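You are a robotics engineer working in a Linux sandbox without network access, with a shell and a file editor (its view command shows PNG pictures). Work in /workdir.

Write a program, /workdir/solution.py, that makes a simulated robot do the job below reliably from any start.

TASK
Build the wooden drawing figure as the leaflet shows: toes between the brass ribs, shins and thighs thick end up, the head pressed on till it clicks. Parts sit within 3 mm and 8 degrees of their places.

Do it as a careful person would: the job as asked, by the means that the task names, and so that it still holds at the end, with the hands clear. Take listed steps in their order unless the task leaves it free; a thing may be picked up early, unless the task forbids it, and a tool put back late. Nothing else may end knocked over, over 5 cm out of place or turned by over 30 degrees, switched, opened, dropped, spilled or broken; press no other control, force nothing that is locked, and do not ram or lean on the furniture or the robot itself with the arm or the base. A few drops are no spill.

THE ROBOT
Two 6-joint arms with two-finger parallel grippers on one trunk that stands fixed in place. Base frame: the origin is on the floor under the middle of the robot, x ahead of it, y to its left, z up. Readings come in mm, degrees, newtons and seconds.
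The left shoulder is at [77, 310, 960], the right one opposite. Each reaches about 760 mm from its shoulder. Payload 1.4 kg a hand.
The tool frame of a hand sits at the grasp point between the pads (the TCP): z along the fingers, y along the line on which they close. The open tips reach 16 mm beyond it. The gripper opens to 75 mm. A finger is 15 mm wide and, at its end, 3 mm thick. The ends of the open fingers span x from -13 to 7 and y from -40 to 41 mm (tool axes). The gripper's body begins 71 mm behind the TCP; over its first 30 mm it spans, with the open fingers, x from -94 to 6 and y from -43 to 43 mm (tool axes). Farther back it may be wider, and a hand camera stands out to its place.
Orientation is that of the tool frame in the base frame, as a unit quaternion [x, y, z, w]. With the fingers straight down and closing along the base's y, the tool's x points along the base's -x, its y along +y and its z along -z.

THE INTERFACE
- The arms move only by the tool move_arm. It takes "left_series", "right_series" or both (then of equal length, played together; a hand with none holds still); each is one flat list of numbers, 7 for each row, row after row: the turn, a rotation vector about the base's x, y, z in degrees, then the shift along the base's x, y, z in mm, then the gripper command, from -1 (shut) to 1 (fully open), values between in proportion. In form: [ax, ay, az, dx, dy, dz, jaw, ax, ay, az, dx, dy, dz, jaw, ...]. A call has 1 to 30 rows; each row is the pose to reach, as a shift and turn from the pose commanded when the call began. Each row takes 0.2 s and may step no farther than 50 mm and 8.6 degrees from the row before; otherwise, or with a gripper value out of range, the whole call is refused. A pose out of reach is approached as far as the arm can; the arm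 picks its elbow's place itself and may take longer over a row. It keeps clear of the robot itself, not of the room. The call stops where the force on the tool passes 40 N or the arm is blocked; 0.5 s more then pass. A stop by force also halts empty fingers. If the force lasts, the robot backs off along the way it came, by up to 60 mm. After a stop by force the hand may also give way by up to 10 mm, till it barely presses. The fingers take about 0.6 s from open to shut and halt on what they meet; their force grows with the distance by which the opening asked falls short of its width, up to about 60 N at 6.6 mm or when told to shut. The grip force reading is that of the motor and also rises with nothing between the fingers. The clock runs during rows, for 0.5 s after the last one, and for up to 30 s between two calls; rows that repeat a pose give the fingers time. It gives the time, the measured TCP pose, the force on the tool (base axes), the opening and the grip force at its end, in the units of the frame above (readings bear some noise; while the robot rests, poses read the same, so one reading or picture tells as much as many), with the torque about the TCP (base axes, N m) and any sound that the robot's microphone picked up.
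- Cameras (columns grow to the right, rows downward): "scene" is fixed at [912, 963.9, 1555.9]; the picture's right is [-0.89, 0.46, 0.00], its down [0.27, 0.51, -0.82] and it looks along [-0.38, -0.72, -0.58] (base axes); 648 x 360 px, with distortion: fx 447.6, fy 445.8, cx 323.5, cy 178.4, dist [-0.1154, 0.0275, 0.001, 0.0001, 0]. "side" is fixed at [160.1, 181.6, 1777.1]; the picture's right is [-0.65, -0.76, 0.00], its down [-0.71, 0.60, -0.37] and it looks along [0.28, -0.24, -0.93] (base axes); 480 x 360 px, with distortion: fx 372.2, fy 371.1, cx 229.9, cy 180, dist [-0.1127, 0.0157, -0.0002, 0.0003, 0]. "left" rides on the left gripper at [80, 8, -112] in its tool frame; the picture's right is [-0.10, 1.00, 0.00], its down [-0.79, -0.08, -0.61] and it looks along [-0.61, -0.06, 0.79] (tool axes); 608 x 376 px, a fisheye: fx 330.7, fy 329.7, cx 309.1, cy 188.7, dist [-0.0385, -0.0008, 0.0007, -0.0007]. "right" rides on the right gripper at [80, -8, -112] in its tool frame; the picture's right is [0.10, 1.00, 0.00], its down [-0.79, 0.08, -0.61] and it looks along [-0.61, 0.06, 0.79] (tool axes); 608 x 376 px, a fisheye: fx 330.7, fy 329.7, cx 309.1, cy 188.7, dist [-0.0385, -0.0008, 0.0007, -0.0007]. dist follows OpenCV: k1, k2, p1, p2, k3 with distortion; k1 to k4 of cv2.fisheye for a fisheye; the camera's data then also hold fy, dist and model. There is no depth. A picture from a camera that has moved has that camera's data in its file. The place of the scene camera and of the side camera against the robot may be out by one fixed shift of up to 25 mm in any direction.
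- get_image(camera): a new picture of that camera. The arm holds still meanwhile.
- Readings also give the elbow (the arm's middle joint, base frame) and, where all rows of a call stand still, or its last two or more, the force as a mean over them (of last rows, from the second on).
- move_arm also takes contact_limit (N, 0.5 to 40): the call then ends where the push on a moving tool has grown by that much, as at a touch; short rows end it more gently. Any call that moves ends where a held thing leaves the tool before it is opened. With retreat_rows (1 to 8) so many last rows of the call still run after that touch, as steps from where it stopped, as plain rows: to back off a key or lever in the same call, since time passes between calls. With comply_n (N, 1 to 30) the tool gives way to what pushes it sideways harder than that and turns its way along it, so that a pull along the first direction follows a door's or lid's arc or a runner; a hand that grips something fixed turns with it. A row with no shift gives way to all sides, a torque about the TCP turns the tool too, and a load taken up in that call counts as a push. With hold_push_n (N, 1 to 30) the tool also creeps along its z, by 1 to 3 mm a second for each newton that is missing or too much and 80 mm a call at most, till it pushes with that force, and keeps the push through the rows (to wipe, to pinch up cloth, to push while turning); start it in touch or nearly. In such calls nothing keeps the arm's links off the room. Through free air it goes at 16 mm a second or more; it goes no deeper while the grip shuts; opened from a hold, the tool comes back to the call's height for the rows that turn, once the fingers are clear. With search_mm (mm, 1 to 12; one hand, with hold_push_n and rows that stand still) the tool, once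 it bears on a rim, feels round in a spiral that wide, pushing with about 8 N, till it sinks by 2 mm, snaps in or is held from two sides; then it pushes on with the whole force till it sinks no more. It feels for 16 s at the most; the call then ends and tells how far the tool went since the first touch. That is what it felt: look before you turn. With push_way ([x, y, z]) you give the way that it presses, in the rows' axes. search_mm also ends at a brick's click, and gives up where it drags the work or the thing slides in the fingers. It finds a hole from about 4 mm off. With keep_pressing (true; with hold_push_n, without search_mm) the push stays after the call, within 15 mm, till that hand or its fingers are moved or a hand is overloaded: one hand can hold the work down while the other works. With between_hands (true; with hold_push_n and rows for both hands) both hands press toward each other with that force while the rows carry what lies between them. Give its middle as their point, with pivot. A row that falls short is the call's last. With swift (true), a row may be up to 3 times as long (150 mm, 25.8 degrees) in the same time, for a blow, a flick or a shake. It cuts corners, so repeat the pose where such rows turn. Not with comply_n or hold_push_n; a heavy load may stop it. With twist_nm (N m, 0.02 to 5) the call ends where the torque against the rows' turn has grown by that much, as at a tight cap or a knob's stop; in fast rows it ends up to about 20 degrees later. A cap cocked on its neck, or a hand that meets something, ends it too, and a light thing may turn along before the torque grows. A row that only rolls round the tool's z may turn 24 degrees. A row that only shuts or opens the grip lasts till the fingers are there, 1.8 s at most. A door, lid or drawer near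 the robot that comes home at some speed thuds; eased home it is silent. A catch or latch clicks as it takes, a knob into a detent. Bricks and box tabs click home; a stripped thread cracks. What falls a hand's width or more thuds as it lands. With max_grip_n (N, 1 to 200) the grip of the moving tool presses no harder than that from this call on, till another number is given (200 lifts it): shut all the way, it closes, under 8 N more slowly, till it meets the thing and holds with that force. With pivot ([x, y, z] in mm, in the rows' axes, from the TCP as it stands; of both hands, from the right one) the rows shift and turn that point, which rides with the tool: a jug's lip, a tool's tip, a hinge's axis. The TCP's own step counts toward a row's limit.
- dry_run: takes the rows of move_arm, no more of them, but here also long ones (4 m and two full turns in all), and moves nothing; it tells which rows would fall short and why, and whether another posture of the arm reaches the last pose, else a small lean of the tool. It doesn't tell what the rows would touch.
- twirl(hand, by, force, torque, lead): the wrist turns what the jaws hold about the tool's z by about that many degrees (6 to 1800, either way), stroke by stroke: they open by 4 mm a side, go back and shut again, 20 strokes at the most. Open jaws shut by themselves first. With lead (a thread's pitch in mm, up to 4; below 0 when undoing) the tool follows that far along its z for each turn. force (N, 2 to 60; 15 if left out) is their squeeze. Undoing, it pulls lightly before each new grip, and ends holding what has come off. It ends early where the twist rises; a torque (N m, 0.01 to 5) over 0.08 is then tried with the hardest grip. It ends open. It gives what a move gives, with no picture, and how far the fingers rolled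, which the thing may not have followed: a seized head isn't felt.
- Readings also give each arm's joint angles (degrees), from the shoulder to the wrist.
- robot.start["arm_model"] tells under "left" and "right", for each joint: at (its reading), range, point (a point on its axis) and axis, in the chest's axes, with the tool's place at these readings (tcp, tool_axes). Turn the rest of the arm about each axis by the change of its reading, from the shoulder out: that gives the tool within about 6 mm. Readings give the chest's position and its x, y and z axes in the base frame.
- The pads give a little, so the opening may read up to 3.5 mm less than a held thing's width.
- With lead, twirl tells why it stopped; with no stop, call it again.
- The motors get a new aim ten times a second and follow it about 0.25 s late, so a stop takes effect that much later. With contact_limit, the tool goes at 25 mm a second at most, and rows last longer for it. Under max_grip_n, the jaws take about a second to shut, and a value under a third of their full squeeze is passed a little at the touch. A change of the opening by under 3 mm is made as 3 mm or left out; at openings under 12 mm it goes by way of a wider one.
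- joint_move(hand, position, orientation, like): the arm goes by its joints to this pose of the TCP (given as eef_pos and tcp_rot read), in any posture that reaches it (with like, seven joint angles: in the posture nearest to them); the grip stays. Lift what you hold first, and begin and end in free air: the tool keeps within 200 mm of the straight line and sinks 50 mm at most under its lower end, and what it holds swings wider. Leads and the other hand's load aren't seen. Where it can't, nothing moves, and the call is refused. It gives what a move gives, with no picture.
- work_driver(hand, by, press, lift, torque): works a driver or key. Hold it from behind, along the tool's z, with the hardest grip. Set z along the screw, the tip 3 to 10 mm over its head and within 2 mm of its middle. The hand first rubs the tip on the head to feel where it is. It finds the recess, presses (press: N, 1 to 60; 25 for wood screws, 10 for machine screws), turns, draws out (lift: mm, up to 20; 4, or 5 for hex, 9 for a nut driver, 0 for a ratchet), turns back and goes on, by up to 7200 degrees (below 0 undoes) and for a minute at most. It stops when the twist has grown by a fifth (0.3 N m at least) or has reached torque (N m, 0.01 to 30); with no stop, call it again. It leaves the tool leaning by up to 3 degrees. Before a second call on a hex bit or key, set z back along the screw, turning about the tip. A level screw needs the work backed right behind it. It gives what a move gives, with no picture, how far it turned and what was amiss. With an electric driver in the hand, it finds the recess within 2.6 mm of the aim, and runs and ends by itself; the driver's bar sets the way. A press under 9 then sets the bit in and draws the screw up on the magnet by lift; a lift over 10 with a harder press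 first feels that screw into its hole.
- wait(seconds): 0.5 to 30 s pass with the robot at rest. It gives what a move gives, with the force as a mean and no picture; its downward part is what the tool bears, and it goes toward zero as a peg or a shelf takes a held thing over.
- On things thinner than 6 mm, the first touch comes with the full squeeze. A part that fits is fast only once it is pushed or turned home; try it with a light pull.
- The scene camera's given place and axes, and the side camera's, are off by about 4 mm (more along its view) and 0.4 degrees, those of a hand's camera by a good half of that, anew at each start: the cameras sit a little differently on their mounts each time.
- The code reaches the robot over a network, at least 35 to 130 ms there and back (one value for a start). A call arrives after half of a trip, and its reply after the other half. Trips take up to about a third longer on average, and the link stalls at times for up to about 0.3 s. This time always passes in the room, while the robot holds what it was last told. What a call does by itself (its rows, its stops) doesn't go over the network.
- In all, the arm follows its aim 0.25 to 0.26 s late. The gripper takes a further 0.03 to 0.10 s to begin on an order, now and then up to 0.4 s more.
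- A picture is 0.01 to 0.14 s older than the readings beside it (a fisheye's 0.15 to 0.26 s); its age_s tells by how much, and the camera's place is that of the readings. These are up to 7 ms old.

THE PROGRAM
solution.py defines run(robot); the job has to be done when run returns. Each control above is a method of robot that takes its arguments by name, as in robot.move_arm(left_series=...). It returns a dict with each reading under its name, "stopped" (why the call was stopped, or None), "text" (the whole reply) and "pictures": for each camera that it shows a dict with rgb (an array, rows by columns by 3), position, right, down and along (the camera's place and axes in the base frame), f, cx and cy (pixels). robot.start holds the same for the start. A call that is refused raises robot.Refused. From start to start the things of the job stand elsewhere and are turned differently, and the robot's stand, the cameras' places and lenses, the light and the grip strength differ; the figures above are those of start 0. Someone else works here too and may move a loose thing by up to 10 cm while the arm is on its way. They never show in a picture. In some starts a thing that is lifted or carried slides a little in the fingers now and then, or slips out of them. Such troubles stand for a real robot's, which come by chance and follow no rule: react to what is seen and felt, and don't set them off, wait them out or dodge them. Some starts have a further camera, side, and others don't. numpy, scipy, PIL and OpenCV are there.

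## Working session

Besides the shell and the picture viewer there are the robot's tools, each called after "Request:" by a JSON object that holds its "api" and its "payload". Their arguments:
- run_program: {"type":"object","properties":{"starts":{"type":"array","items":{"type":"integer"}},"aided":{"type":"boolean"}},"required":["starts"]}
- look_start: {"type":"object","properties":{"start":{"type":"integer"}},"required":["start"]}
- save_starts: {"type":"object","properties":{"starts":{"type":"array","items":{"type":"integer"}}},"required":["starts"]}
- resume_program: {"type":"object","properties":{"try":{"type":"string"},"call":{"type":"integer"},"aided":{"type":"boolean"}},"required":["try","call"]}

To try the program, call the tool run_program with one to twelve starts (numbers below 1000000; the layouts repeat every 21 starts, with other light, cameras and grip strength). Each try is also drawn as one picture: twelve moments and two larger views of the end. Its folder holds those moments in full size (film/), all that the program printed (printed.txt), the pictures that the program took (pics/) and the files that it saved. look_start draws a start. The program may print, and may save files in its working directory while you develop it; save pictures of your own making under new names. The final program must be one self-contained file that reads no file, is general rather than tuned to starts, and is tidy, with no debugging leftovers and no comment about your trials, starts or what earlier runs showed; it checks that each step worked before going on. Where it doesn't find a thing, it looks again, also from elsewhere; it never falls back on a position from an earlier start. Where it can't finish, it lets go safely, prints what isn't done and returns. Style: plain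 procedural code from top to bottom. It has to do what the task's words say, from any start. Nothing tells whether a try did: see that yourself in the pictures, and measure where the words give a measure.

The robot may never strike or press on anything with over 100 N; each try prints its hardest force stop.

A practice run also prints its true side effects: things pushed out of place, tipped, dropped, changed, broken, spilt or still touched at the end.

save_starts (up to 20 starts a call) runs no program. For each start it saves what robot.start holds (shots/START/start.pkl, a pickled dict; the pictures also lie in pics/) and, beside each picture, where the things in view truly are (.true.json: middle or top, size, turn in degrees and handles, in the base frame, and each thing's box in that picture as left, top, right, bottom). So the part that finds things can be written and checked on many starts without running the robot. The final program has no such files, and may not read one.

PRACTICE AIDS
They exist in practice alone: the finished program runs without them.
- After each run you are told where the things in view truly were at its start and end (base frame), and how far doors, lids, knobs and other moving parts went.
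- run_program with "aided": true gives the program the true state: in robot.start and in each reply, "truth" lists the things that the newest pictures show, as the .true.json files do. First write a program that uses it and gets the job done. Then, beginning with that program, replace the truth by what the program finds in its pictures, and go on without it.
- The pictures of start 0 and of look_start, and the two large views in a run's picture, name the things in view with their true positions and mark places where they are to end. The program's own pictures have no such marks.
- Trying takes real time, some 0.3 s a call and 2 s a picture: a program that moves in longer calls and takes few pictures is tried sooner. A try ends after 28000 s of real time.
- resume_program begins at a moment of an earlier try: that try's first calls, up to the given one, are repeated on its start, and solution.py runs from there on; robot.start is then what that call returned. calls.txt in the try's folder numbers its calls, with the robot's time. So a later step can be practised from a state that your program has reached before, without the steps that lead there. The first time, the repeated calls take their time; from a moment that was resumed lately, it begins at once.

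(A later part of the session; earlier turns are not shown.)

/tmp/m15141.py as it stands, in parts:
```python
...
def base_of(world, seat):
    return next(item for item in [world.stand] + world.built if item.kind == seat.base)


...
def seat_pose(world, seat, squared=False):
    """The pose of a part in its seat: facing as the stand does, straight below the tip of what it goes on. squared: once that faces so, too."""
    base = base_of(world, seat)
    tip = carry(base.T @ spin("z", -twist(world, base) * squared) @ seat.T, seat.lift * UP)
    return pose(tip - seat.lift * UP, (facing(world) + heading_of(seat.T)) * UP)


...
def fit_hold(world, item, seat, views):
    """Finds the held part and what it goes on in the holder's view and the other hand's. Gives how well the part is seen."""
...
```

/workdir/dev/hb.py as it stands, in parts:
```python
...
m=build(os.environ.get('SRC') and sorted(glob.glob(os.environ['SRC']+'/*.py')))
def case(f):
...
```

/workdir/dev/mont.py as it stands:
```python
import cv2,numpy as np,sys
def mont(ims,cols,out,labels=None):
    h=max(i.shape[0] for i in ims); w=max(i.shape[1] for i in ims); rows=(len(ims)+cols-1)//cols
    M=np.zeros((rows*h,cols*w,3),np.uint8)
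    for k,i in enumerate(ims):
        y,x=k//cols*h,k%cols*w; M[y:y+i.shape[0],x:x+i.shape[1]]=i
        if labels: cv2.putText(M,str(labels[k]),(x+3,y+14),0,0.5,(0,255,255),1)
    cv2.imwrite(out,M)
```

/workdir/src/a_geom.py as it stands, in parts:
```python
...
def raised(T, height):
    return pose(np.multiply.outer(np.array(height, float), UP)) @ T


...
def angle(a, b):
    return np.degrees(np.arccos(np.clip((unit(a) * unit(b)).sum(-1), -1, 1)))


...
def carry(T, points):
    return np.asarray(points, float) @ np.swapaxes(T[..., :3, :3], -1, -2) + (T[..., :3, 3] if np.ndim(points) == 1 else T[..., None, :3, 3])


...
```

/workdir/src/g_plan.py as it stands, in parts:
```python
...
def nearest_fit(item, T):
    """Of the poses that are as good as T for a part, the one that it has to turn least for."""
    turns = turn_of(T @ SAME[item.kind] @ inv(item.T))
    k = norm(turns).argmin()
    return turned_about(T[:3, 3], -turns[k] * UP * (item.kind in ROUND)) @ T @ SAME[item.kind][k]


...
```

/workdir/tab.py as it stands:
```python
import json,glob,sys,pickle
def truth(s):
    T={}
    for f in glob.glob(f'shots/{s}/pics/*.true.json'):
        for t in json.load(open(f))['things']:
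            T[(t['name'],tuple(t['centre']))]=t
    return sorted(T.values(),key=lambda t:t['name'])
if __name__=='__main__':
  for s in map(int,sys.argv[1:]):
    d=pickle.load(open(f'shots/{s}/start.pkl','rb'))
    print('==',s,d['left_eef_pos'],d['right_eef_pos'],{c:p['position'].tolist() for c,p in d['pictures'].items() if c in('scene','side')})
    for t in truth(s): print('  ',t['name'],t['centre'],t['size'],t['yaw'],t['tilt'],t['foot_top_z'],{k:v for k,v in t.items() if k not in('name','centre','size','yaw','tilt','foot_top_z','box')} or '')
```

```bash
cd /workdir; cat src/h_look.py src/e_fit.py
```

```text
# ---------------------------------------------------------------- moving and looking closely

class Mishap(Exception):
    """A step has failed."""


class Lost(Mishap):
    """Something isn't where it was thought to be."""


def require(condition, trouble, kind=Mishap):
    if not condition:
        raise kind(trouble)


def glide(arm, *poses, pace=5, free=True):
    """Moves the hand in straight lines, as far as the arm reaches. Gives the way from the last pose to where the hand has got."""
    path = [hand_pose(arm)]
    for T in poses:
        start, shares = path[-1], np.linspace(0, 1, int(1.1 * norm(T[:3, 3] - path[-1][:3, 3]) / pace) + 2)[1:, None]
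        path += list(turned_about(start[:3, 3], shares * turn_of(T @ inv(start)), shares * (T - start)[:3, 3]) @ start)
    q = joints_for(arm, np.array(path[1:]))
    if len(q := q[np.minimum.accumulate(freedom(arm, q)) > -10]):
        follow(arm, q, pace, free)
    return (hand_pose(arm) - poses[-1])[:3, 3]


def close_in(arm, T, within, way=UP):
    """Brings the hand to a pose from above, or from another way, and again from a little way off till it ends that near, sideways."""
    for _ in range(5):
        glide(arm, pose(14 * way) @ T, pose(8 * way) @ T)
        glide(arm, pose(4 * way) @ T, pace=3)
        if norm(np.cross(glide(arm, T, pace=3), way)) < within:
            break


def note_way_out(arm, hand, distance, way=UP):
    arm.way_out = way, hand[:3, 3] + distance * way


def withdraw(arm):
    """Takes the hand straight out of the tight place that it may be in, after opening it if a grip has failed."""
    if not arm.held and not arm.opening:
        set_jaws(arm, max(arm.width, arm.gripped) + SLACK)
    if arm.way_out:
        (way, clear), hand, arm.way_out = arm.way_out, hand_pose(arm), None
        if (distance := (clear - hand[:3, 3]) @ way) > 3:
            glide(arm, pose(distance * way) @ hand, pace=8)


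def go(world, arm, *goals):
    """Takes the arm to the first of these postures that it finds a free way to."""
    withdraw(arm)
    if arm.astray and travel_room(world, arm, joints_now(arm)[None])[0] > 10:
        regain_aim(arm)
    way = next((way for goal in goals if (way := route(world, arm, goal)) is not None), None)
    require(way is not None, f"the {arm.name} arm finds no free way")
    require(follow(arm, way), f"the {arm.name} arm was stopped")


def park(world, arm):
    if np.abs(joints_now(arm) - for_side(arm, HOME)).max() > 5:
        go(world, arm, for_side(arm, HOME))


def set_jaws(arm, opening, **options):
    arm.opening = min(opening, 75.0)
    send(arm, np.tile(arm.aim, (7, 1)), **options)


def ready_jaws(world, arm, opening):
    """Sets the empty jaws; where they might touch something in that, the arm is parked first."""
    withdraw(arm)
    if room(world, arm, np.tile(joints_now(arm), (16, 1)), np.linspace(arm.width, opening, 16), standing(world)).min() < 8:
        park(world, arm)
    set_jaws(arm, opening)


def stances():
    """Hand poses whose camera has the origin in view, beyond the fingertips."""
    heading, pitch, roll, far = lattice(np.arange(0, 360, 15), np.arange(-15, 75, 12), (-25, 0, 25), (175, 215, 270, 350, 450)).T
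    return spin("z", heading) @ spin("y", 180 - pitch) @ spin("z", roll) @ pose((-80, 0, 112) - np.outer(far, (-0.375, 0, 0.927)))


STANCES = stances()


def insight(world, arm, eyes, item, spots):
    """For each eye: how much it would tell of the place of some spots on an item, as a 3 x 3 matrix."""
    blockers = [(other.form, other.T, other.margin) for other in standing(world, item) + holding_hand(other_arm(world, arm))]
    share = in_sight(np.tile(spots, (len(eyes), 1)), np.repeat(eyes, len(spots), 0), blockers).reshape(len(eyes), -1).mean(1)
    way = eyes - spots.mean(0)
    return (np.eye(3) - unit(way)[:, :, None] * unit(way)[:, None]) * (share ** 2 * (200 / norm(way)) ** 2)[:, None, None]


def holding_hand(arm):
    return as_things(hand_solids(hand_pose(arm), arm.width) + [(CAMERA, hand_pose(arm) @ arm.mount)], 1) if arm.held else []


def look(world, arm, item, views, also=np.zeros((0, 3))):
    """Takes the picture that adds most to what the views show of an item, and of some further spots."""
    spots = np.vstack([carry(item.T, item.form.cloud[::len(item.form.cloud) // 30 + 1]), also])
    q = joints_for(arm, pose(spots.mean(0)) @ STANCES)
    untried, q = world.dice.permutation(q[freedom(arm, q) > 5]), q[:0]
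    while len(q) < 30 and len(untried):
        q, untried = np.vstack([q, untried[:300][travel_room(world, arm, untried[:300]) > 12]]), untried[300:]
    require(len(q), f"the {arm.name} camera can't get a view of the {item.kind}")
    eyes = np.vstack([(tool(arm, q) @ arm.mount)[:, :3, 3], *[view.T[:3, 3] for view in views]])
    matrices, ways = insight(world, arm, eyes, item, spots), eyes - spots.mean(0)
    gains = np.log(np.linalg.det(matrices[:len(q)] + matrices[len(q):].sum(0) + 0.03 * np.eye(3))) - 0.001 * norm(q - joints_now(arm))
    gains -= 2 * (angle(ways[:len(q), None], ways[len(q):]) < 25).any(1)
    go(world, arm, *q[np.argsort(-gains)[:6]])
    view = photograph(arm)
    view.other_hand = holding_hand(other_arm(world, arm))
    return view


def nearest_arm(world, item):
    return min(world.arms, key=lambda arm: norm(middle(item) - arm.base[:3, 3]))


def look_twice(world, arm, item, views=(), also=np.zeros((0, 3))):
    first = look(world, arm, item, list(views), also)
    return [*views, first, look(world, arm, item, [*views, first], also)]


def examine(world, item):
    """Settles a loose part's pose from two close views."""
    arm = nearest_arm(world, item)
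    park(world, other_arm(world, arm))
    views = look_twice(world, arm, item)
    poses = item.T[None] if on_pin(item) else np.insert(resting(world, item.kind, middle(item), np.arange(-3, 4, 3)), 0, item.T, 0)
    item.T = search(item.kind, poses, without(views, world.mats + standing(world, item)), 1.5, 6, keep=8)
    item.views = fit([[item]], views, standing(world), doubt=(3, 3, 3, 10, 10, 10), drift=0.7)
    if agreement([item], item.views, standing(world)) < 0.35:
        world.loose, world.refuted, item.views = without_item(world.loose, item), world.refuted + [item], None
        raise Lost(f"the {item.kind} isn't where it was")
    if item.kind in ("ball", "waist") and item.T[2, 2] < 0:
        item.T = item.T @ turned_about(item.form.middle, OVER)
    if angle(item.T[:3, 2], UP) < (15 if item.kind in ROUND else 2.5):
        item.T = levelled(item.T, middle(item))
    if -4 < (gap := lowest(item) - surface(world, middle(item))) < 3:
        item.T = raised(item.T, -gap)


def fit_figure(world, seat, views, drift):
    """Finds the figure in the views, without the part of this seat. Gives what the seat is on, and the views as corrected."""
    base, others = base_of(world, seat), standing(world) + in_hands(world)
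    figure = [base] + [item for item in [world.stand] + world.built if item is not base and item.seat is not seat]
    top = [item for item in figure if base.kind == "chest" and (item is base or item.seat and item.seat.base == "chest")]
    world.stand.T = levelled(world.stand.T, carry(world.stand.T, 170 * UP))
    for item in world.built:
        item.T = item.T if item.kind in BASES else settled(world, item.seat)
    move_to_fit(figure, views, others, lattice(*[np.linspace(-10, 10, 15)] * 3))
    views = fit([figure], views, others, doubt=(2, 2, 2, 0.5, 0.5, 3 if base is world.stand else 0.05), drift=drift)
    if top:
        move_to_fit(top, views, others, lattice([-1, 0, 1], [-1, 0, 1], [0], np.arange(-12, 13)))
        views = fit([top], views, others, doubt=(0.5, 0.5, 0.5, 0.5, 0.5, 2), drift=np.minimum(drift, 0.3), spreads=(1.5, 1, 0.8))
    require(agreement(figure, views, others) > 0.3, "the stand isn't where it was", Lost)
    world.stand_seen += [world.stand.T] * (base is world.stand)
    return base, views


def fit_hold(world, item, seat, views):
    """Finds the held part and what it goes on in the holder's view and the other hand's. Gives how well the part is seen."""
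    own, fingers, others = views[0], views[1].other_hand[:2], standing(world) + [item]
    item.T, fixed, drift = own.hand @ item.in_hand, np.full(6, 0.01), np.r_[0.01, np.full(len(views) - 1, 0.7)]
    views = [own] + fit([fingers], [aligned(view, fingers + [item], others, 8) for view in views[1:]], others, doubt=fixed, drift=1)
    base, views = fit_figure(world, seat, views, drift)
    x, z, swing = lattice(np.arange(-8, 9, 2), np.arange(-8, 9, 2), np.arange(-48, 49, 8)).T
    slid = own.hand @ turned_about(item.grip.at, np.outer(swing, (0, 1, 0)), np.c_[x, 0 * x, z]) @ item.in_hand
    slid = slid[carry(slid, item.form.middle)[:, 2] < carry(own.hand @ item.as_taken, item.form.middle)[2] + 2]
    masked, kept = without(views, standing(world)), item.T
    poses = np.array([search(item.kind, poses, masked, 0.8, 2.5) for poses in (kept[None], slid)])
    scores = evidence(item.kind, poses, masked, 0.8)
    item.T = poses[int(scores[1] > scores[0] + 0.15 * abs(scores[0]) + 5)]
    doubt = [(1.5, 0.7, 1.5, 3, 5, 3), (1, 1, 1, 0.3, 0.3, 1) if base is world.stand else (1, 1, 1, 2, 2, 2)]
    views = fit([[item], [base]], views, others, doubt, 2 * drift, (1.5, 1.2, 1, 0.8, 0.8), own.hand[:3, :3])
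    item.in_hand = inv(views[0].hand) @ item.T
    return agreement([item], views, others)


# ---------------------------------------------------------------- finding poses in pictures

def as_things(solids, margin=0.3):
    return [SimpleNamespace(form=form, T=T, margin=margin) for form, T in solids]


def outline_of(group, view, others):
    """The edge samples that a view shows of some things, past its own hand, each other and the others."""
    scene = list({id(item): item for item in [*group, *others, *view.other_hand, *as_things(hand_solids(view.hand, view.width), 1)]}.values())
    parts = [outline(item.form, item.T, view, [(other.form, other.T, other.margin) for other in scene if other is not item]) for item in group]
    return [np.concatenate(column) for column in zip(*parts)]


def edge_rates(group, view, others):
    """The group's outline in a view, how its shifts and turns move that outline, and the weight of each sample."""
    points, pixels, normals, lengths = outline_of(group, view, others)
    rates = pixel_rates(view, points, normals)
    return points, pixels, normals, np.c_[rates, np.radians(np.cross(points - middle(group[0]), rates))], lengths / (1.5 + (rates ** 2).sum(1))


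def match_when_moved(group, view, others, moves):
    """How well the group's outline fits a view for each of many small moves (shifts, or turns about its upright); the largest count a little less."""
    points, pixels, normals, _, weights = edge_rates(group, view, others)
    steps = np.vstack([pose(np.eye(3)), [turned_about(group[0].T[:3, 3], UP)]])[:moves.shape[1]]
    moved = pixels + np.tensordot(moves, project(view, carry(steps, points)) - pixels, 1)
    return edge_match(blurred(view.edges, 1), moved, normals) @ weights * (1 - 0.1 * (norm(moves) / moves.max()) ** 2)


def aligned(view, group, others, reach):
    """A copy of the view, shifted across its line of sight by up to reach mm so that the group fits it best."""
    shifts = lattice(*[np.arange(-reach, reach + 0.1, 0.5)] * 2) @ np.linalg.svd([middle(group[0]) - view.T[:3, 3]])[2][1:]
    back = pose(-shifts[match_when_moved(group, view, others, shifts).argmax()])
    return changed(view, T=back @ view.T, hand=back @ view.hand)


def move_to_fit(group, views, others, moves):
    """Gives the group the one of these moves with which it fits all the views best."""
    scores = sum(match_when_moved(group, view, others, moves) for view in views)
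    move = np.r_[moves[scores.argmax()], 0]
    for item, T in zip(group, turned_about(group[0].T[:3, 3], move[3] * UP, move[:3]) @ [item.T for item in group]):
        item.T = T


def fit(groups, views, others=(), doubt=((5, 5, 5, 20, 20, 20),), drift=(0.3,), spreads=(2.5, 2, 1.5, 1, 1, 0.8), axes=np.eye(3)):
    """Moves rigid groups of things till their edges lie on those of the pictures, and gives the views as corrected. doubt: for each group, how far
    it may be off (mm along and degrees about the base's axes, or the given axes for the first one); drift: how far each view's place may be off."""
    prior = np.diag(np.r_[np.broadcast_to(doubt, (len(groups), 6)), np.outer(np.broadcast_to(drift, len(views)), (1, 1, 1, 0.12, 0.12, 0.12))].ravel() ** -2.0)
    prior[:6, :6] = np.kron(np.eye(2), axes) @ prior[:6, :6] @ np.kron(np.eye(2), axes.T)
    x, views, others = np.zeros(len(prior)), [changed(view) for view in views], sum(groups, list(others))
    for spread in spreads:
        normal, pull = prior.copy(), -prior @ x
        for k, group in enumerate(groups):
            for v, view in enumerate(views, len(groups)):
                points, pixels, normals, rates, weights = edge_rates(group, view, others)
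                if len(points) > 4:
                    offsets, trust = nearest_edges(view, pixels, normals, spread)
                    rates = np.c_[rates, -rates[:, :3], -np.radians(np.cross(points - view.T[:3, 3], rates[:, :3]))]
                    own = np.r_[6 * k:6 * k + 6, 6 * v:6 * v + 6]
                    normal[np.ix_(own, own)] += rates.T * (weights * trust) @ rates
                    pull[own] += rates.T * (weights * trust) @ offsets
        change = np.linalg.solve(normal, pull)
        x += change
        for group, step in zip(groups, change.reshape(-1, 6)):
            move = turned_about(middle(group[0]), step[3:], step[:3])
            for item in group:
                item.T = move @ item.T
        for view, step in zip(views, change.reshape(-1, 6)[len(groups):]):
            view.T, view.hand = turned_about(view.T[:3, 3], step[3:], step[:3]) @ np.array([view.T, view.hand])
    return views


def agreement(group, views, others):
    """How well the views bear out a group's outline, from 0 to 1."""
    matched, length = 0, 10
    for view in views:
        _, pixels, normals, lengths = outline_of(group, view, others)
        matched += np.max([edge_match(view.edges, pixels + k * normals, normals) for k in (-1, 0, 1)], 0) @ lengths
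        length += lengths.sum()
    return matched / length


LOOKS = (spin("z", 137.508 * np.arange(200)) @ spin("y", np.degrees(np.arccos(np.linspace(-0.995, 0.995, 200)))))[:, :3, 2]


@cache
def silhouettes(kind):
    """For each direction of view: evenly spread samples of the outline, as points, directions and the length that each stands for."""
    form, rows = FORMS[kind], []
    count = int(np.clip(form.radius, 20, 64))
    for look in LOOKS:
        chosen = edges_seen(form, form.middle + 400 * look)
        way = np.cumsum(norm(np.cross(form.along[chosen], look)))
        chosen = chosen[np.searchsorted(way, (np.arange(count) + 0.5) / count * way[-1])]
        rows.append(np.c_[form.points[chosen], unit(form.along[chosen]) * way[-1] / count])
    return np.float32(rows)


def clues(view, blur):
    """For each pixel, in thousandths: its edge, blurred, whether it counts, and its brightness."""
    if blur not in view.fields:
        counts = view.free.copy()
        for item in view.other_hand:
            for piece in item.form.pieces:
                cv2.fillConvexPoly(counts, cv2.convexHull(np.int32(project(view, carry(item.T, piece)))), 0)
        for item in view.known:
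            _, pixels, normals, lengths = outline(item.form, item.T, view)
            half = normals[:, ::-1] * (1, -1) * lengths[:, None] / 2
            cv2.polylines(counts, np.int32(np.stack([pixels - half, pixels + half], 1) + 0.5), False, 0, 2)
        edges = blurred(view.edges * counts[..., None], blur) * (1 + 0.64 * blur ** 2) ** 0.5
        view.fields[blur] = np.int16(1000 * np.dstack([edges, counts, view.tones[..., 0]]))
    return view.fields[blur]


def evidence(kind, poses, views, blur):
    """For each pose: the length of outline, in pixels, that the views confirm, less a price for each pixel that they should. Dark bores add to it."""
    total, form, undo = 0, FORMS[kind], inv(poses)
    for view in views:
        eyes, local = carry(undo, view.T[:3, 3]), np.float32(inv(view.T) @ poses)
        rows = silhouettes(kind)[((eyes - form.middle) @ LOOKS.T).argmax(1)]
        points = rows[..., :3] @ np.swapaxes(local[:, :3, :3], 1, 2) + local[:, None, :3, 3]
        pixels = through_lens(view, points)
        dx, dy = np.moveaxis(through_lens(view, points + rows[..., 3:] @ np.swapaxes(local[:, :3, :3], 1, 2)) - pixels, -1, 0)
        a, b, counts, _ = np.moveaxis(sample(clues(view, blur), pixels) * np.float32(0.001), -1, 0)
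        length = np.hypot(dx, dy) + 1e-6
        total = total + ((a * (dy * dy - dx * dx) - 2 * b * dx * dy) / length - 0.2 * counts * length).sum(1)
        for x, z, radius in form.holes:
            facing = np.maximum(unit(eyes - (x, 0, z))[:, 2] * (1 if z else -1) - 0.2, 0)
            around = sample(clues(view, blur), through_lens(view, carry(local, lathe((z, 0), (z, radius + 2.2), at=(x, 0, 0), sides=5)[4:]))) / 1000
            darker = np.clip((around[:, 1:, 3].mean(1) - around[:, 1:, 3].std(1) - around[:, 0, 3]) / 0.15, -1, 1)
            total += 4 * radius * view.f[0] / norm(eyes) * facing * darker * around[..., 2].min(1)
    return total


def without(views, items):
    """Copies of the views in which the outlines of these things don't count."""
    return [changed(view, known=items, fields={}) for view in views]


def search(kind, poses, views, shift, turn, keep=4):
    """A random search with shrinking steps (mm, degrees) for the best pose. The poses to begin with come in groups; the best of a few groups are tried."""
    def moved(steps):
        return turned_about(carry(poses, FORMS[kind].middle), steps[..., 3:], steps[..., :3]) @ poses

    dice, poses = np.random.default_rng(0), poses.reshape(len(poses), -1, 4, 4)
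    scores = evidence(kind, poses.reshape(-1, 4, 4), views, 2).reshape(len(poses), -1)
    poses = poses[np.arange(len(poses)), scores.argmax(1)][np.argsort(-scores.max(1))[:keep]]
    for size, blur in ((1, 2), (0.8, 2), (0.6, 1.3), (0.5, 1.3), (0.4, 1.3), (0.3, 0.8), (0.2, 0.8), (0.15, 0.8)):
        steps = size * dice.normal(size=(48, len(poses), 6)) * np.r_[np.broadcast_to(shift, 3), np.broadcast_to(turn, 3)]
        scores = evidence(kind, moved(steps).reshape(-1, 4, 4), views, blur).reshape(48, -1)
        poses = moved(np.take_along_axis(steps, np.argsort(-scores, 0)[:5, :, None], 0).mean(0))
    return poses[evidence(kind, poses, views, 0.8).argmax()]
```

View /tmp/v1.png

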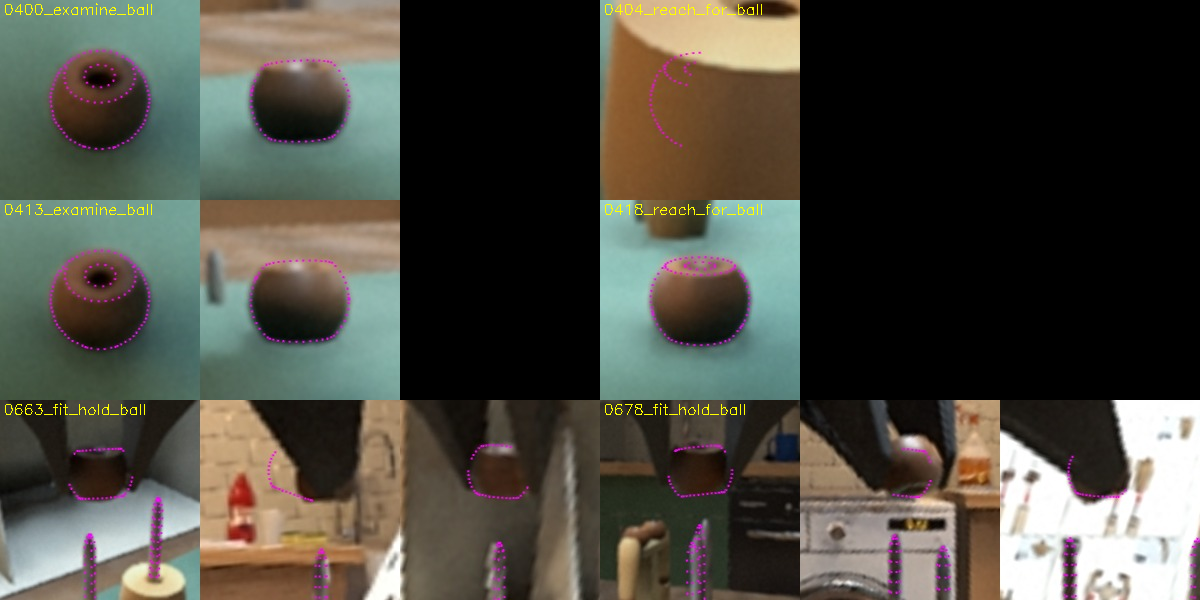

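View /tmp/v2.png

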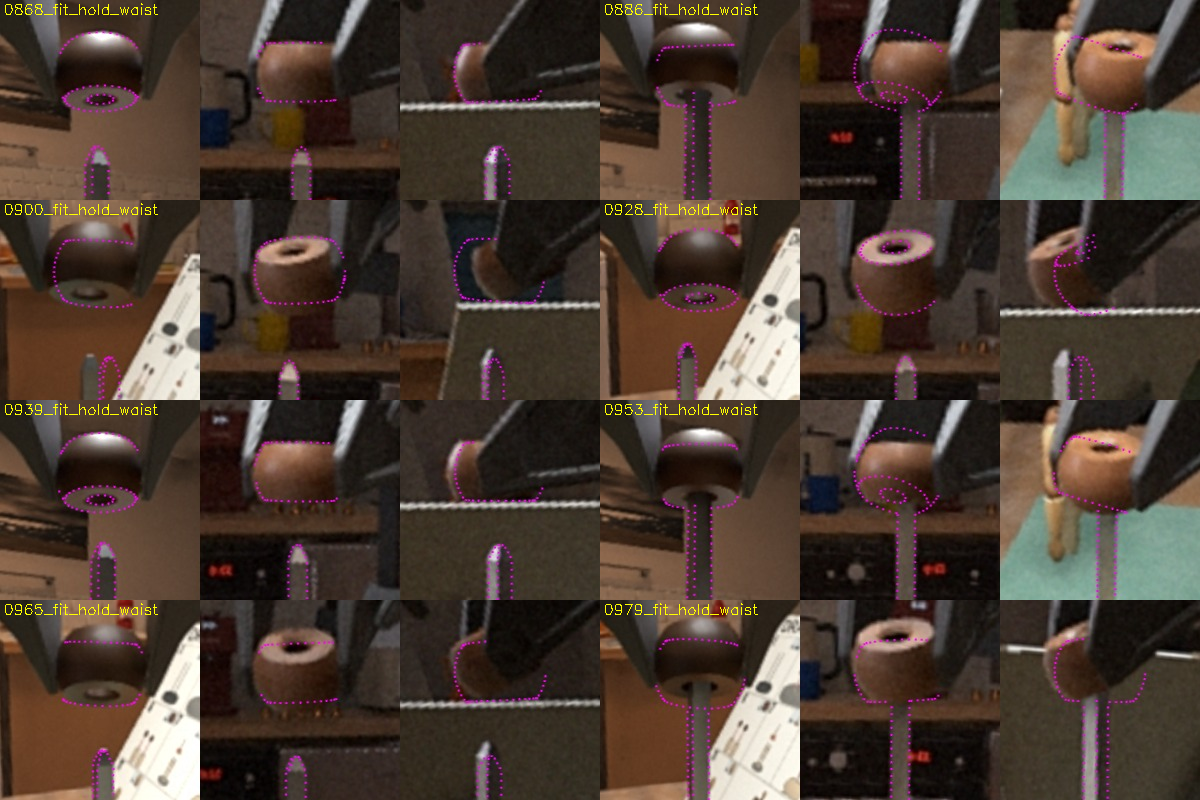

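```bash
cd /workdir; cat dev/hb.py; ls runs/*/h*.pkl | sed 's/.*_\([a-z]*\).pkl/\1/' | sort | uniq -c; ls runs/*/h*.pkl | cut -d/ -f2 | cut -c1-3 | sort | uniq -c; df -h /workdir | tail -1; du -sh runs
```

```text
# fit_hold on saved cases: on-pin offset, base twist and height
from rep import *
from types import SimpleNamespace as NS
m=build(os.environ.get('SRC') and sorted(glob.glob(os.environ['SRC']+'/*.py')))
def case(f):
    w,(n,k),V=pickle.load(open(f,'rb'))
    for it in w.mats + w.leaflets + w.fixed + [w.stand] + w.built + w.loose + w.refuted + [a.held for a in w.arms if a.held]: it.form = m.FORMS[it.kind]
    for it in w.built + w.loose: it.seat = it.seat and m.STEPS[it.seat[0]][it.seat[1]]
    if not hasattr(w,'stand_seen'): w.stand_seen=[w.stand.T]
    arm=next(a for a in w.arms if a.held); it=arm.held; views=[]
    if not hasattr(it,'as_taken'): it.as_taken=it.in_hand
    for d in V:
        v=NS(**d); v.tones=m.tones(v.rgb); v.edges=m.edge_field(v.tones); v.fields={}; v.known=[]; v.other_hand=m.holding_hand(arm) if views else []; views.append(v)
    return w,it,m.STEPS[n][k],views
if __name__=='__main__':
    from multiprocessing import Pool
    fs=sorted(f for p in sys.argv[1:] for f in glob.glob(f'runs/{p}.pkl'))
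    def one(f):
        w,it,seat,V=case(f); base=m.base_of(w,seat); t0=m.twist(w,base); z0=w.stand.T[2,3]-w.table
        try: a=m.fit_hold(w,it,seat,V)
        except m.Mishap as e: return f,None
        off=(it.T-m.raised(m.nearest_fit(it,m.seat_pose(w,seat)),seat.lift))[:3,3]
        if os.environ.get("C"): sc=m.move_to_fit.scores.reshape(9,-1).max(0); print(f[5:-4],np.int32(sc[::2]),flush=True)
        return f,(a,*off,t0,m.twist(w,base),z0,w.stand.T[2,3]-w.table)
    R=Pool(2).map(one,fs); on=[]
    for f,r in R:
        if r is None: print(f,'LOST'); continue
        if r[3]<-3: on.append(np.hypot(r[1],r[2]))
        if os.environ.get('V'): print(f[5:-4],'conf %.2f off %.1f %.1f %.1f twist %.1f>%.1f z %.1f>%.1f'%r)
    A=np.array([r for f,r in R if r]); print('on pin rms %.2f'%np.sqrt(np.mean(np.square(on))),np.round(sorted(on)[-8:],1),'twist change rms %.2f'%np.sqrt(np.mean((A[:,5]-A[:,4])**2)),'z',np.percentile(A[:,7],[0,5,50,95,100]))
     75 arm
    154 ball
     32 chest
     74 foot
     30 head
     30 pelvis
     72 shin
     69 thigh
     39 waist
     84 029
    126 034
    181 036
    184 037
/dev/vda        252G  7.4G   74G  10% /
4.5G	runs
```

```bash
cd /workdir; sed -n 95,251p src/a_geom.py; grep -n "def photograph" -A22 src/b_arm.py src/c_survey.py
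```

```text
    edges, planes, volumes = [], [], []
    for corners in pieces:
        hull = ConvexHull(corners)
        volumes.append(hull.volume)
        planes.append(hull.equations[np.unique(hull.equations.round(3) + 0.0, axis=0, return_index=True)[1]])
        for face, side in np.argwhere(hull.neighbors > np.arange(len(hull.neighbors))[:, None]):
            n1, n2 = hull.equations[[face, hull.neighbors[face, side]], :3]
            a, b = corners[np.delete(hull.simplices[face], side)]
            count = int(np.ceil(norm(b - a) / step)) if n1 @ n2 < 0.9999 else 0
            edges += [np.r_[a + (b - a) * (k + 0.5) / count, (b - a) / count, n1, n2] for k in range(count)]
    corners = np.vstack(pieces)
    middle = np.average([(piece.min(0) + piece.max(0)) / 2 for piece in pieces], 0, volumes)
    form = SimpleNamespace(planes=np.vstack(planes), first=np.cumsum([0] + [len(p) for p in planes[:-1]]), corners=corners,
                           bounds=(corners.min(0), corners.max(0)), pieces=pieces, holes=holes, middle=middle, radius=norm(corners - middle).max())
    edges = np.array(edges)
    form.cloud = edges[np.unique(np.round(edges[:, :3] / (1.3 * step)), axis=0, return_index=True)[1], :3]
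    for n1, n2 in ((slice(6, 9), slice(9, 12)), (slice(9, 12), slice(6, 9))):
        beside = edges[:, :3] + 0.1 * edges[:, n1] - 0.4 * unit(edges[:, n2] - edges[:, n1] * (edges[:, n1] * edges[:, n2]).sum(1)[:, None])
        edges = edges[distance_to(form, beside) > 0]
    sharp = list(crisp & ((edges[:, 6:9] * edges[:, 9:12]).sum(1) < 0.8))
    for x, z, radius in holes:
        ring, side = lathe((z, radius), at=(x, 0, 0), sides=12), 1 if z else -1
        edges = np.vstack([edges] + [np.r_[(a + b) / 2, b - a, side * UP, side * UP] for a, b in zip(ring, np.roll(ring, 1, 0))])
        sharp += [True] * len(ring)
    form.points, form.along, form.n1, form.n2, form.sharp = *np.split(edges, 4, axis=1), np.array(sharp)
    return form


def distance_to(form, points):
    """Signed distance of points (in the shape's frame) from the shape; a little short off its edges."""
    height = points @ form.planes[:, :3].T + form.planes[:, 3]
    return np.maximum.reduceat(height, form.first, axis=-1).min(-1)


def hidden_by(form, points, eye, margin):
    """Which points (in the shape's frame) the shape, grown by margin, hides from the eye."""
    normals, offsets = form.planes[:, :3], form.planes[:, 3] - margin
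    a = points @ normals.T + offsets
    b = eye @ normals.T + offsets - a
    t = -a / np.where(np.abs(b) < 1e-9, 1e-9, b)
    enter = np.maximum.reduceat(np.where(b < 0, t, 0), form.first, axis=1)
    leave = np.minimum.reduceat(np.where(b < 0, 1, t), form.first, axis=1)
    return (np.maximum(enter, 0) < np.minimum(leave, 1)).any(1)


# ---------------------------------------------------------------- cameras and edge fitting

def through_lens(view, points):
    x, y, z = np.moveaxis(points, -1, 0)
    r = np.sqrt(x * x + y * y) + 1e-9
    t = np.minimum(np.arctan2(r, z), 1.5)
    (k1, k2, k3, k4), (fx, fy), (cx, cy), square = list(view.dist), view.f.tolist(), view.centre.tolist(), t * t
    s = t * (1 + square * (k1 + square * (k2 + square * (k3 + square * k4)))) / r
    return np.stack([x * s * fx + cx, y * s * fy + cy], -1)


def project(view, points):
    return through_lens(view, (points - view.T[:3, 3]) @ view.T[:3, :3])


def bearings(view, pixels):
    m = (pixels - view.centre) / view.f
    r = norm(m) + 1e-9
    t, k = r, view.dist
    for _ in range(8):
        t = r / (1 + t ** 2 * (k[0] + t ** 2 * (k[1] + t ** 2 * (k[2] + t ** 2 * k[3]))))
    return np.concatenate([m * (np.sin(t) / r)[..., None], np.cos(t)[..., None]], -1)


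def sample(image, pixels):
    count = pixels.size // 2
    padded = np.zeros((count // 512 + 1, 512, 2), np.float32)
    padded.reshape(-1, 2)[:count] = pixels.reshape(-1, 2)
    values = cv2.remap(image, padded, None, cv2.INTER_LINEAR)
    return values.reshape(padded.size // 2, -1)[:count].reshape(pixels.shape[:-1] + image.shape[2:])


def tones(rgb):
    """Log brightness and two log colour ratios, so that exposure and colour cast only add a constant."""
    logs = np.log(cv2.GaussianBlur(rgb.astype(np.float32), (0, 0), 0.7) + 25)
    return cv2.transform(logs, np.array([[0.33, 0.34, 0.33], [1.3, -1.3, 0], [0.65, 0.65, -1.3]]))


def edges_seen(form, eye):
    ray = eye - form.points
    f1, f2 = (ray * form.n1).sum(1), (ray * form.n2).sum(1)
    chosen = np.flatnonzero((f1 * f2 < 0) | form.sharp & (np.minimum(f1, f2) > 0.15 * norm(eye - form.middle)))
    return chosen[~hidden_by(form, form.points[chosen], eye, -0.25)] if len(form.first) > 1 else chosen


def in_sight(points, eyes, blockers):
    """Which points are seen from their eyes. A blocker is a shape, its pose and a margin."""
    eyes, shown = np.broadcast_to(eyes, points.shape), np.ones(len(points), bool)
    middles, way = np.array([carry(T, form.middle) for form, T, _ in blockers]).reshape(-1, 1, 3), eyes - points
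    misses = norm(points + way * np.clip(((middles - points) * way).sum(-1) / (way * way).sum(1), 0, 1)[..., None] - middles)
    for (form, T, margin), miss in zip(blockers, misses):
        near = shown & (miss < form.radius + margin)
        if near.any():
            shown[near] = ~hidden_by(form, carry(inv(T), points[near]), carry(inv(T), eyes[near]), margin)
    return shown


def outline(form, T, view, blockers=()):
    """The edge samples that a view shows: points, pixels, normals in the picture and lengths in pixels."""
    chosen = edges_seen(form, carry(inv(T), view.T[:3, 3]))
    points = carry(T, form.points[chosen])
    pixels = project(view, points)
    along = project(view, points + form.along[chosen] @ T[:3, :3].T) - pixels
    shown = (norm(along) > 0.3) & (pixels > 4).all(1) & (pixels < np.array(view.tones.shape[1::-1]) - 5).all(1)
    shown[shown] = in_sight(points[shown], view.T[:3, 3], blockers)
    return points[shown], pixels[shown], unit(along[shown, ::-1] * (1, -1)), norm(along)[shown]


def edge_profiles(view, pixels, normals, reach):
    """Edge strength along each normal, at half-pixel steps."""
    steps = np.arange(-2 * reach - 1, 2 * reach + 2) / 2
    line = pixels[:, None] + steps[:, None] * normals[:, None]
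    sideways = normals[:, None, ::-1] * (1, -1)
    colours = sum(sample(view.tones, line + k * sideways) for k in (-1, 0, 1)) / 3
    return steps[1:-1], norm(colours[:, 2:] - colours[:, :-2])


def nearest_edges(view, pixels, normals, spread):
    """Offset along the normal, and weight, of the likeliest edge near each sample."""
    steps, strength = edge_profiles(view, pixels, normals, int(2 * spread + 1.5))
    before, here, after = strength[:, :-2], strength[:, 1:-1], strength[:, 2:]
    offsets = steps[1:-1] + 0.25 * np.clip((after - before) / np.maximum(2 * here - before - after, 1e-6), -1, 1)
    weights = ((here >= before) & (here > after)) * here ** 2 / (here ** 2 + 0.06 ** 2) * np.exp(-0.5 * (offsets / spread) ** 2)
    best = (np.arange(len(pixels)), weights.argmax(1))
    return offsets[best], weights[best]


def edge_field(shades):
    """Edges as complex numbers of twice their normal's angle, near 1 in size where they are clear."""
    slope = cv2.Sobel(shades, -1, 1, 0, scale=0.125) + 1j * cv2.Sobel(shades, -1, 0, 1, scale=0.125)
    power = cv2.dilate((np.abs(slope) ** 2).sum(2), np.ones((5, 5)))
    field = (slope ** 2).sum(2) / (power + 0.025 ** 2)
    return np.dstack([field.real, field.imag]).astype(np.float32)


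def edge_match(field, pixels, normals):
    nx, ny = np.moveaxis(normals, -1, 0)
    values = sample(field, pixels)
    return values[..., 0] * (nx * nx - ny * ny) + values[..., 1] * 2 * nx * ny


def pixel_rates(view, points, normals):
    """Pixels along each normal for a millimetre of shift along x, y and z."""
    return ((project(view, points + 0.01 * np.eye(3)[:, None]) - project(view, points)) * normals).sum(-1).T / 0.01


def blurred(image, sigma):
    return cv2.GaussianBlur(image, (0, 0), sigma)


def lattice(*axes):
    return np.stack(np.meshgrid(*axes, indexing="ij"), -1).reshape(-1, len(axes))
src/c_survey.py:22:def photograph(arm):
src/c_survey.py-23-    take_readings(arm, arm.robot.wait(seconds=0.5))
src/c_survey.py-24-    picture = arm.robot.get_image(camera=arm.name)["pictures"][arm.name]
src/c_survey.py-25-    T = tool(arm.nominal, arm.read)
src/c_survey.py-26-    T[:3, :3] = Rotation.from_matrix(np.transpose([picture[k] for k in ("right", "down", "along")])).as_matrix() @ camera_mount(arm.side)[:3, :3].T
src/c_survey.py-27-    shades = tones(picture["rgb"])
src/c_survey.py-28-    view = SimpleNamespace(arm=arm, read=joints_for(arm.nominal, T), slack=-PLAY * arm.way, width=arm.width, rgb=picture["rgb"], tones=shades, edges=edge_field(shades),
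src/c_survey.py-29-                           fields={}, known=[], other_hand=[], f=np.array([picture["f"], picture["fy"]]), centre=np.array([picture["cx"], picture["cy"]]), dist=picture["dist"])
src/c_survey.py-30-    place_view(view)
src/c_survey.py-31-    view.free = open_pixels(view)
src/c_survey.py-32-    return view
src/c_survey.py-33-
src/c_survey.py-34-
src/c_survey.py-35-def place_view(view, jitter=0):
src/c_survey.py-36-    view.joints = view.read + bend(view.arm, view.read) + view.slack + jitter
src/c_survey.py-37-    view.hand = tool(view.arm, view.joints)
src/c_survey.py-38-    view.T = view.hand @ view.arm.mount
src/c_survey.py-39-
src/c_survey.py-40-
src/c_survey.py-41-def open_pixels(view):
src/c_survey.py-42-    """The mask of the pixels that the camera's own hand leaves free."""
src/c_survey.py-43-    height, width = view.rgb.shape[:2]
src/c_survey.py-44-    pixels = np.stack(np.meshgrid(np.arange(1.5, width, 4), np.arange(1.5, height, 4)), -1)
```

```bash
cd /workdir; cat dev/rep.py; rm -rf /tmp/src_v7; cp -r src /tmp/src_v7; cat > dev/hc.py <<'E'
# fit_hold on all saved cases -> pickle of results;  hc.py OUT [patterns]
from hb import *
from multiprocessing import Pool
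def one(f):
    w,it,seat,V=case(f); base=m.base_of(w,seat); b0=base.T.copy(); h0=it.in_hand.copy()
    try: a=m.fit_hold(w,it,seat,V)
    except m.Mishap as e: return f,None
    goal=m.nearest_fit(it,m.seat_pose(w,seat)); off=(it.T-m.raised(goal,seat.lift))[:3,3]
    return f,dict(a=a,off=off,tilt=m.angle(it.T[:3,2],goal[:3,2]),moved=(base.T-b0)[:3,3],slid=m.carry(it.in_hand,it.form.middle)-m.carry(h0,it.form.middle),swing=m.angle(it.in_hand[:3,2],h0[:3,2]),in_hand=it.in_hand)
if __name__=='__main__':
    fs=sorted(f for p in (sys.argv[2:] or ['*/h*']) for f in glob.glob(f'runs/{p}.pkl'))
    R=dict(Pool(2).map(one,fs,4)); pickle.dump(R,open(f'/tmp/hc_{sys.argv[1]}.pkl','wb'))
E
time python3 dev/hc.py base
```

```text
import sys,pickle,os,glob,json,time,importlib
import numpy as np, cv2
os.chdir('/workdir'); sys.path[:0]=['/workdir','/workdir/dev']
np.set_printoptions(precision=2,suppress=True,linewidth=200)
from mont import mont
from tab import truth
def build(files=None):
    import types
    src=''.join(open(f).read() for f in (files or sorted(glob.glob('src/*.py'))))
    path=f'/tmp/m{os.getpid()}.py'; open(path,'w').write(src); m=types.ModuleType('m'); sys.modules['m']=m; exec(compile(src,path,'exec'),m.__dict__); return m
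class Done(BaseException): pass
class Replay:
    class Refused(Exception): pass
    def __init__(s,run):
        s.dir=glob.glob(f'runs/{run}')[0]; s.log=pickle.load(open(s.dir+'/log.pkl','rb')); s.start=s.log[0][2]; s.i=0
        s.pics=sorted([f for f in glob.glob(s.dir+'/pics/*.png') if not os.path.basename(f).startswith('000')],key=lambda f:int(os.path.basename(f).split('_')[0])); s.np=0
    def __getattr__(s,name):
        if name.startswith('__'): raise AttributeError
        def call(**k):
            s.i+=1
            if s.i>=len(s.log) or s.log[s.i][0]!=name: raise Done(f'{s.i} {name}')
            r=s.log[s.i][2]
            if isinstance(r,str): raise s.Refused(r)
            if name=='get_image':
                c=k['camera']; f=s.pics[s.np]; s.np+=1
                if c not in f: raise Done(f'{s.i} camera')
                r={**r,'pictures':{c:{**r['pictures'][c],'rgb':np.ascontiguousarray(cv2.imread(f)[...,::-1])}}}
            return r
        return call
def overlay(m,v,items,X,half,size=300):
    z=m.unit(X-v.T[:3,3]); x=m.unit(np.cross(z,m.UP)); y=np.cross(z,x); g=np.linspace(-half,half,size)
    im=cv2.remap(np.ascontiguousarray(v.rgb[...,::-1]),m.project(v,X+g[None,:,None]*x+g[:,None,None]*y).astype(np.float32),None,cv2.INTER_CUBIC)
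    for form,T in items:
        P=m.outline(form,T,v)[0]; rim=np.ones(len(P)); D=P-v.T[:3,3]; D=D/(D@z)[:,None]*m.norm(X-v.T[:3,3])
        for a,b,r in zip(D@x,D@y,rim):
            if abs(a)<half and abs(b)<half: cv2.circle(im,(int(round((a/half+1)/2*(size-1)*4)),int(round((b/half+1)/2*(size-1)*4))),3,(255,0,255) if r else (255,255,0),-1,cv2.LINE_AA,2)
    return im
def top(m,v,z=730,res=1.,box=(200,900,-650,720)):
    X,Y=np.meshgrid(np.arange(box[1],box[0],-res),np.arange(box[3],box[2],-res),indexing='ij'); uv=m.project(v,np.dstack([X,Y,np.full_like(X,z)])).astype(np.float32)
    return cv2.remap(np.ascontiguousarray(v.rgb[...,::-1]),uv,None,cv2.INTER_LINEAR),cv2.remap(m.open_pixels(v),uv,None,cv2.INTER_NEAREST)
def load(m,s):
    arms,views,P=pickle.load(open(f'dev/cal{s}.pkl','rb'))
    for v in views: v.tones=m.tones(v.rgb); v.edges=m.edge_field(v.tones); v.free=m.open_pixels(v); v.fields={}; v.known=[]; v.other_hand=[]; v.arm.view=v
    return arms,views,P
KIND={'figure stand':'stand','large waist ball':'waist','small joint ball':'ball','wooden arm':'arm','wooden chest':'chest','wooden foot':'foot','wooden pelvis':'pelvis','wooden shin':'shin','wooden thigh':'thigh'}
def true_things(m,s):
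    out=[]
    for t in truth(s):
        k=KIND[t['name']]; f=m.FORMS[k]; T=m.pose(t['centre'])@m.spin('z',t['yaw'])@m.pose(-(f.corners.min(0)+f.corners.max(0))/2); it=m.thing(k,T); it.tilt=t['tilt']; it.c=np.array(t['centre']); it.yaw=t['yaw']; out.append(it)
    return out

def draw(m,v,items,k=1):
    im=cv2.resize(np.ascontiguousarray(v.rgb[...,::-1]),None,fx=k,fy=k,interpolation=cv2.INTER_CUBIC)
    for it in items:
        for p in m.outline_of([it],v,[])[1]: cv2.circle(im,tuple(int(round(c*4)) for c in (p+.5)*k-.5),2,(255,0,255),-1,cv2.LINE_AA,2)
    return np.ascontiguousarray(im[::-1,::-1])
def box_middle(m,it): return m.carry(it.T,(it.form.corners.min(0)+it.form.corners.max(0))/2)
def loaddet(m,s):
    arms,views,w,C=pickle.load(open(f'dev/det{s}.pkl','rb'))
    for v in views: v.tones=m.tones(v.rgb); v.edges=m.edge_field(v.tones); v.fields={}; v.known=[]; v.other_hand=[]; v.arm.view=v
    for it in C+w.mats+w.leaflets+[w.stand]: it.form=m.FORMS[it.kind]; it.margin=0.3
    TT=[x for x in true_things(m,s)]
    A=[(x.c[:2],box_middle(m,it)[:2]) for it in C for x in TT if x.kind==it.kind and x.kind in('thigh','shin','chest','pelvis','waist') and it.score>15 and m.norm((box_middle(m,it)-x.c)[:2])<40]
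    M=cv2.estimateAffinePartial2D(*map(np.array,zip(*A)))[0]
    for x in TT:
        c=np.r_[M@np.r_[x.c[:2],1],x.c[2]-730+w.table]; x.T=m.turned_about(x.c,(0,0,np.degrees(np.arctan2(M[1,0],M[0,0]))),c-x.c)@x.T; x.c0=x.c; x.c=c
    return arms,views,w,C,TT
def offline_world(m,s):
    arms,views,w,C,TT=loaddet(m,s); w.arms=arms; w.stand_seen=[w.stand.T]; w.built=[]; w.loose=[]; w.fixed=[]; w.vacated=[]; w.marks=pickle.load(open(f"dev/marks{s}.pkl","rb"))
    for k in sorted(set(m.KIT)-{'arm'}): w.loose+=[c for c in C if c.kind==k][:m.KIT.count(k)]
    rack=[c for c in C if c.kind=='rack'][0]; w.fixed=[m.thing('holder',rack.T)]; w.loose+=[m.thing('arm',rack.T@T) for T in m.ON_RACK]
    for it in w.loose:
        x=min(TT,key=lambda x:m.norm(x.c-box_middle(m,it)))
        if x.kind==it.kind and x.tilt in(0,180): it.T=x.T; it.T[2,3]=m.surface(w,it.T[:2,3]) if it.kind!='foot' else it.T[2,3]
        elif it.kind!='arm':
            P=m.carry(it.T,it.form.corners); it.T=m.raised(it.T,(m.surface(w,P)-P[:,2]).max())
    for a in arms: a.read=m.for_side(a,m.HOME); a.held=None
    return w,views

def snapshot(m,run,n):
    d=glob.glob(f'runs/{run}')[0]; w=pickle.load(open(f'{d}/w{n:04d}.pkl','rb'))
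    for it in w.mats + w.leaflets + w.fixed + [w.stand] + w.built + w.loose + w.refuted + [a.held for a in w.arms if a.held]: it.form = m.FORMS[it.kind]
    for it in w.built + w.loose: it.seat = it.seat and m.STEPS[it.seat[0]][it.seat[1]]
    if not hasattr(w,'stand_seen'): w.stand_seen=[w.stand.T]
    w.marks = np.float32(w.marks); return w
def views_between(m,run,w,a,b):
    R=Replay(run); out=[]; k=0
    for i,(name,kw,r) in enumerate(R.log):
        if name=='get_image':
            if a<=i<=b:
                arm=w.arms[kw['camera']=='right']; arm.robot=R; keep=(arm.read,arm.width); R.i,R.np=i-2,k; out.append(m.photograph(arm)); out[-1].call=i; arm.read,arm.width=keep
            k+=1
    return out
real	3m15.014s
user	6m14.810s
sys	0m6.918s
```

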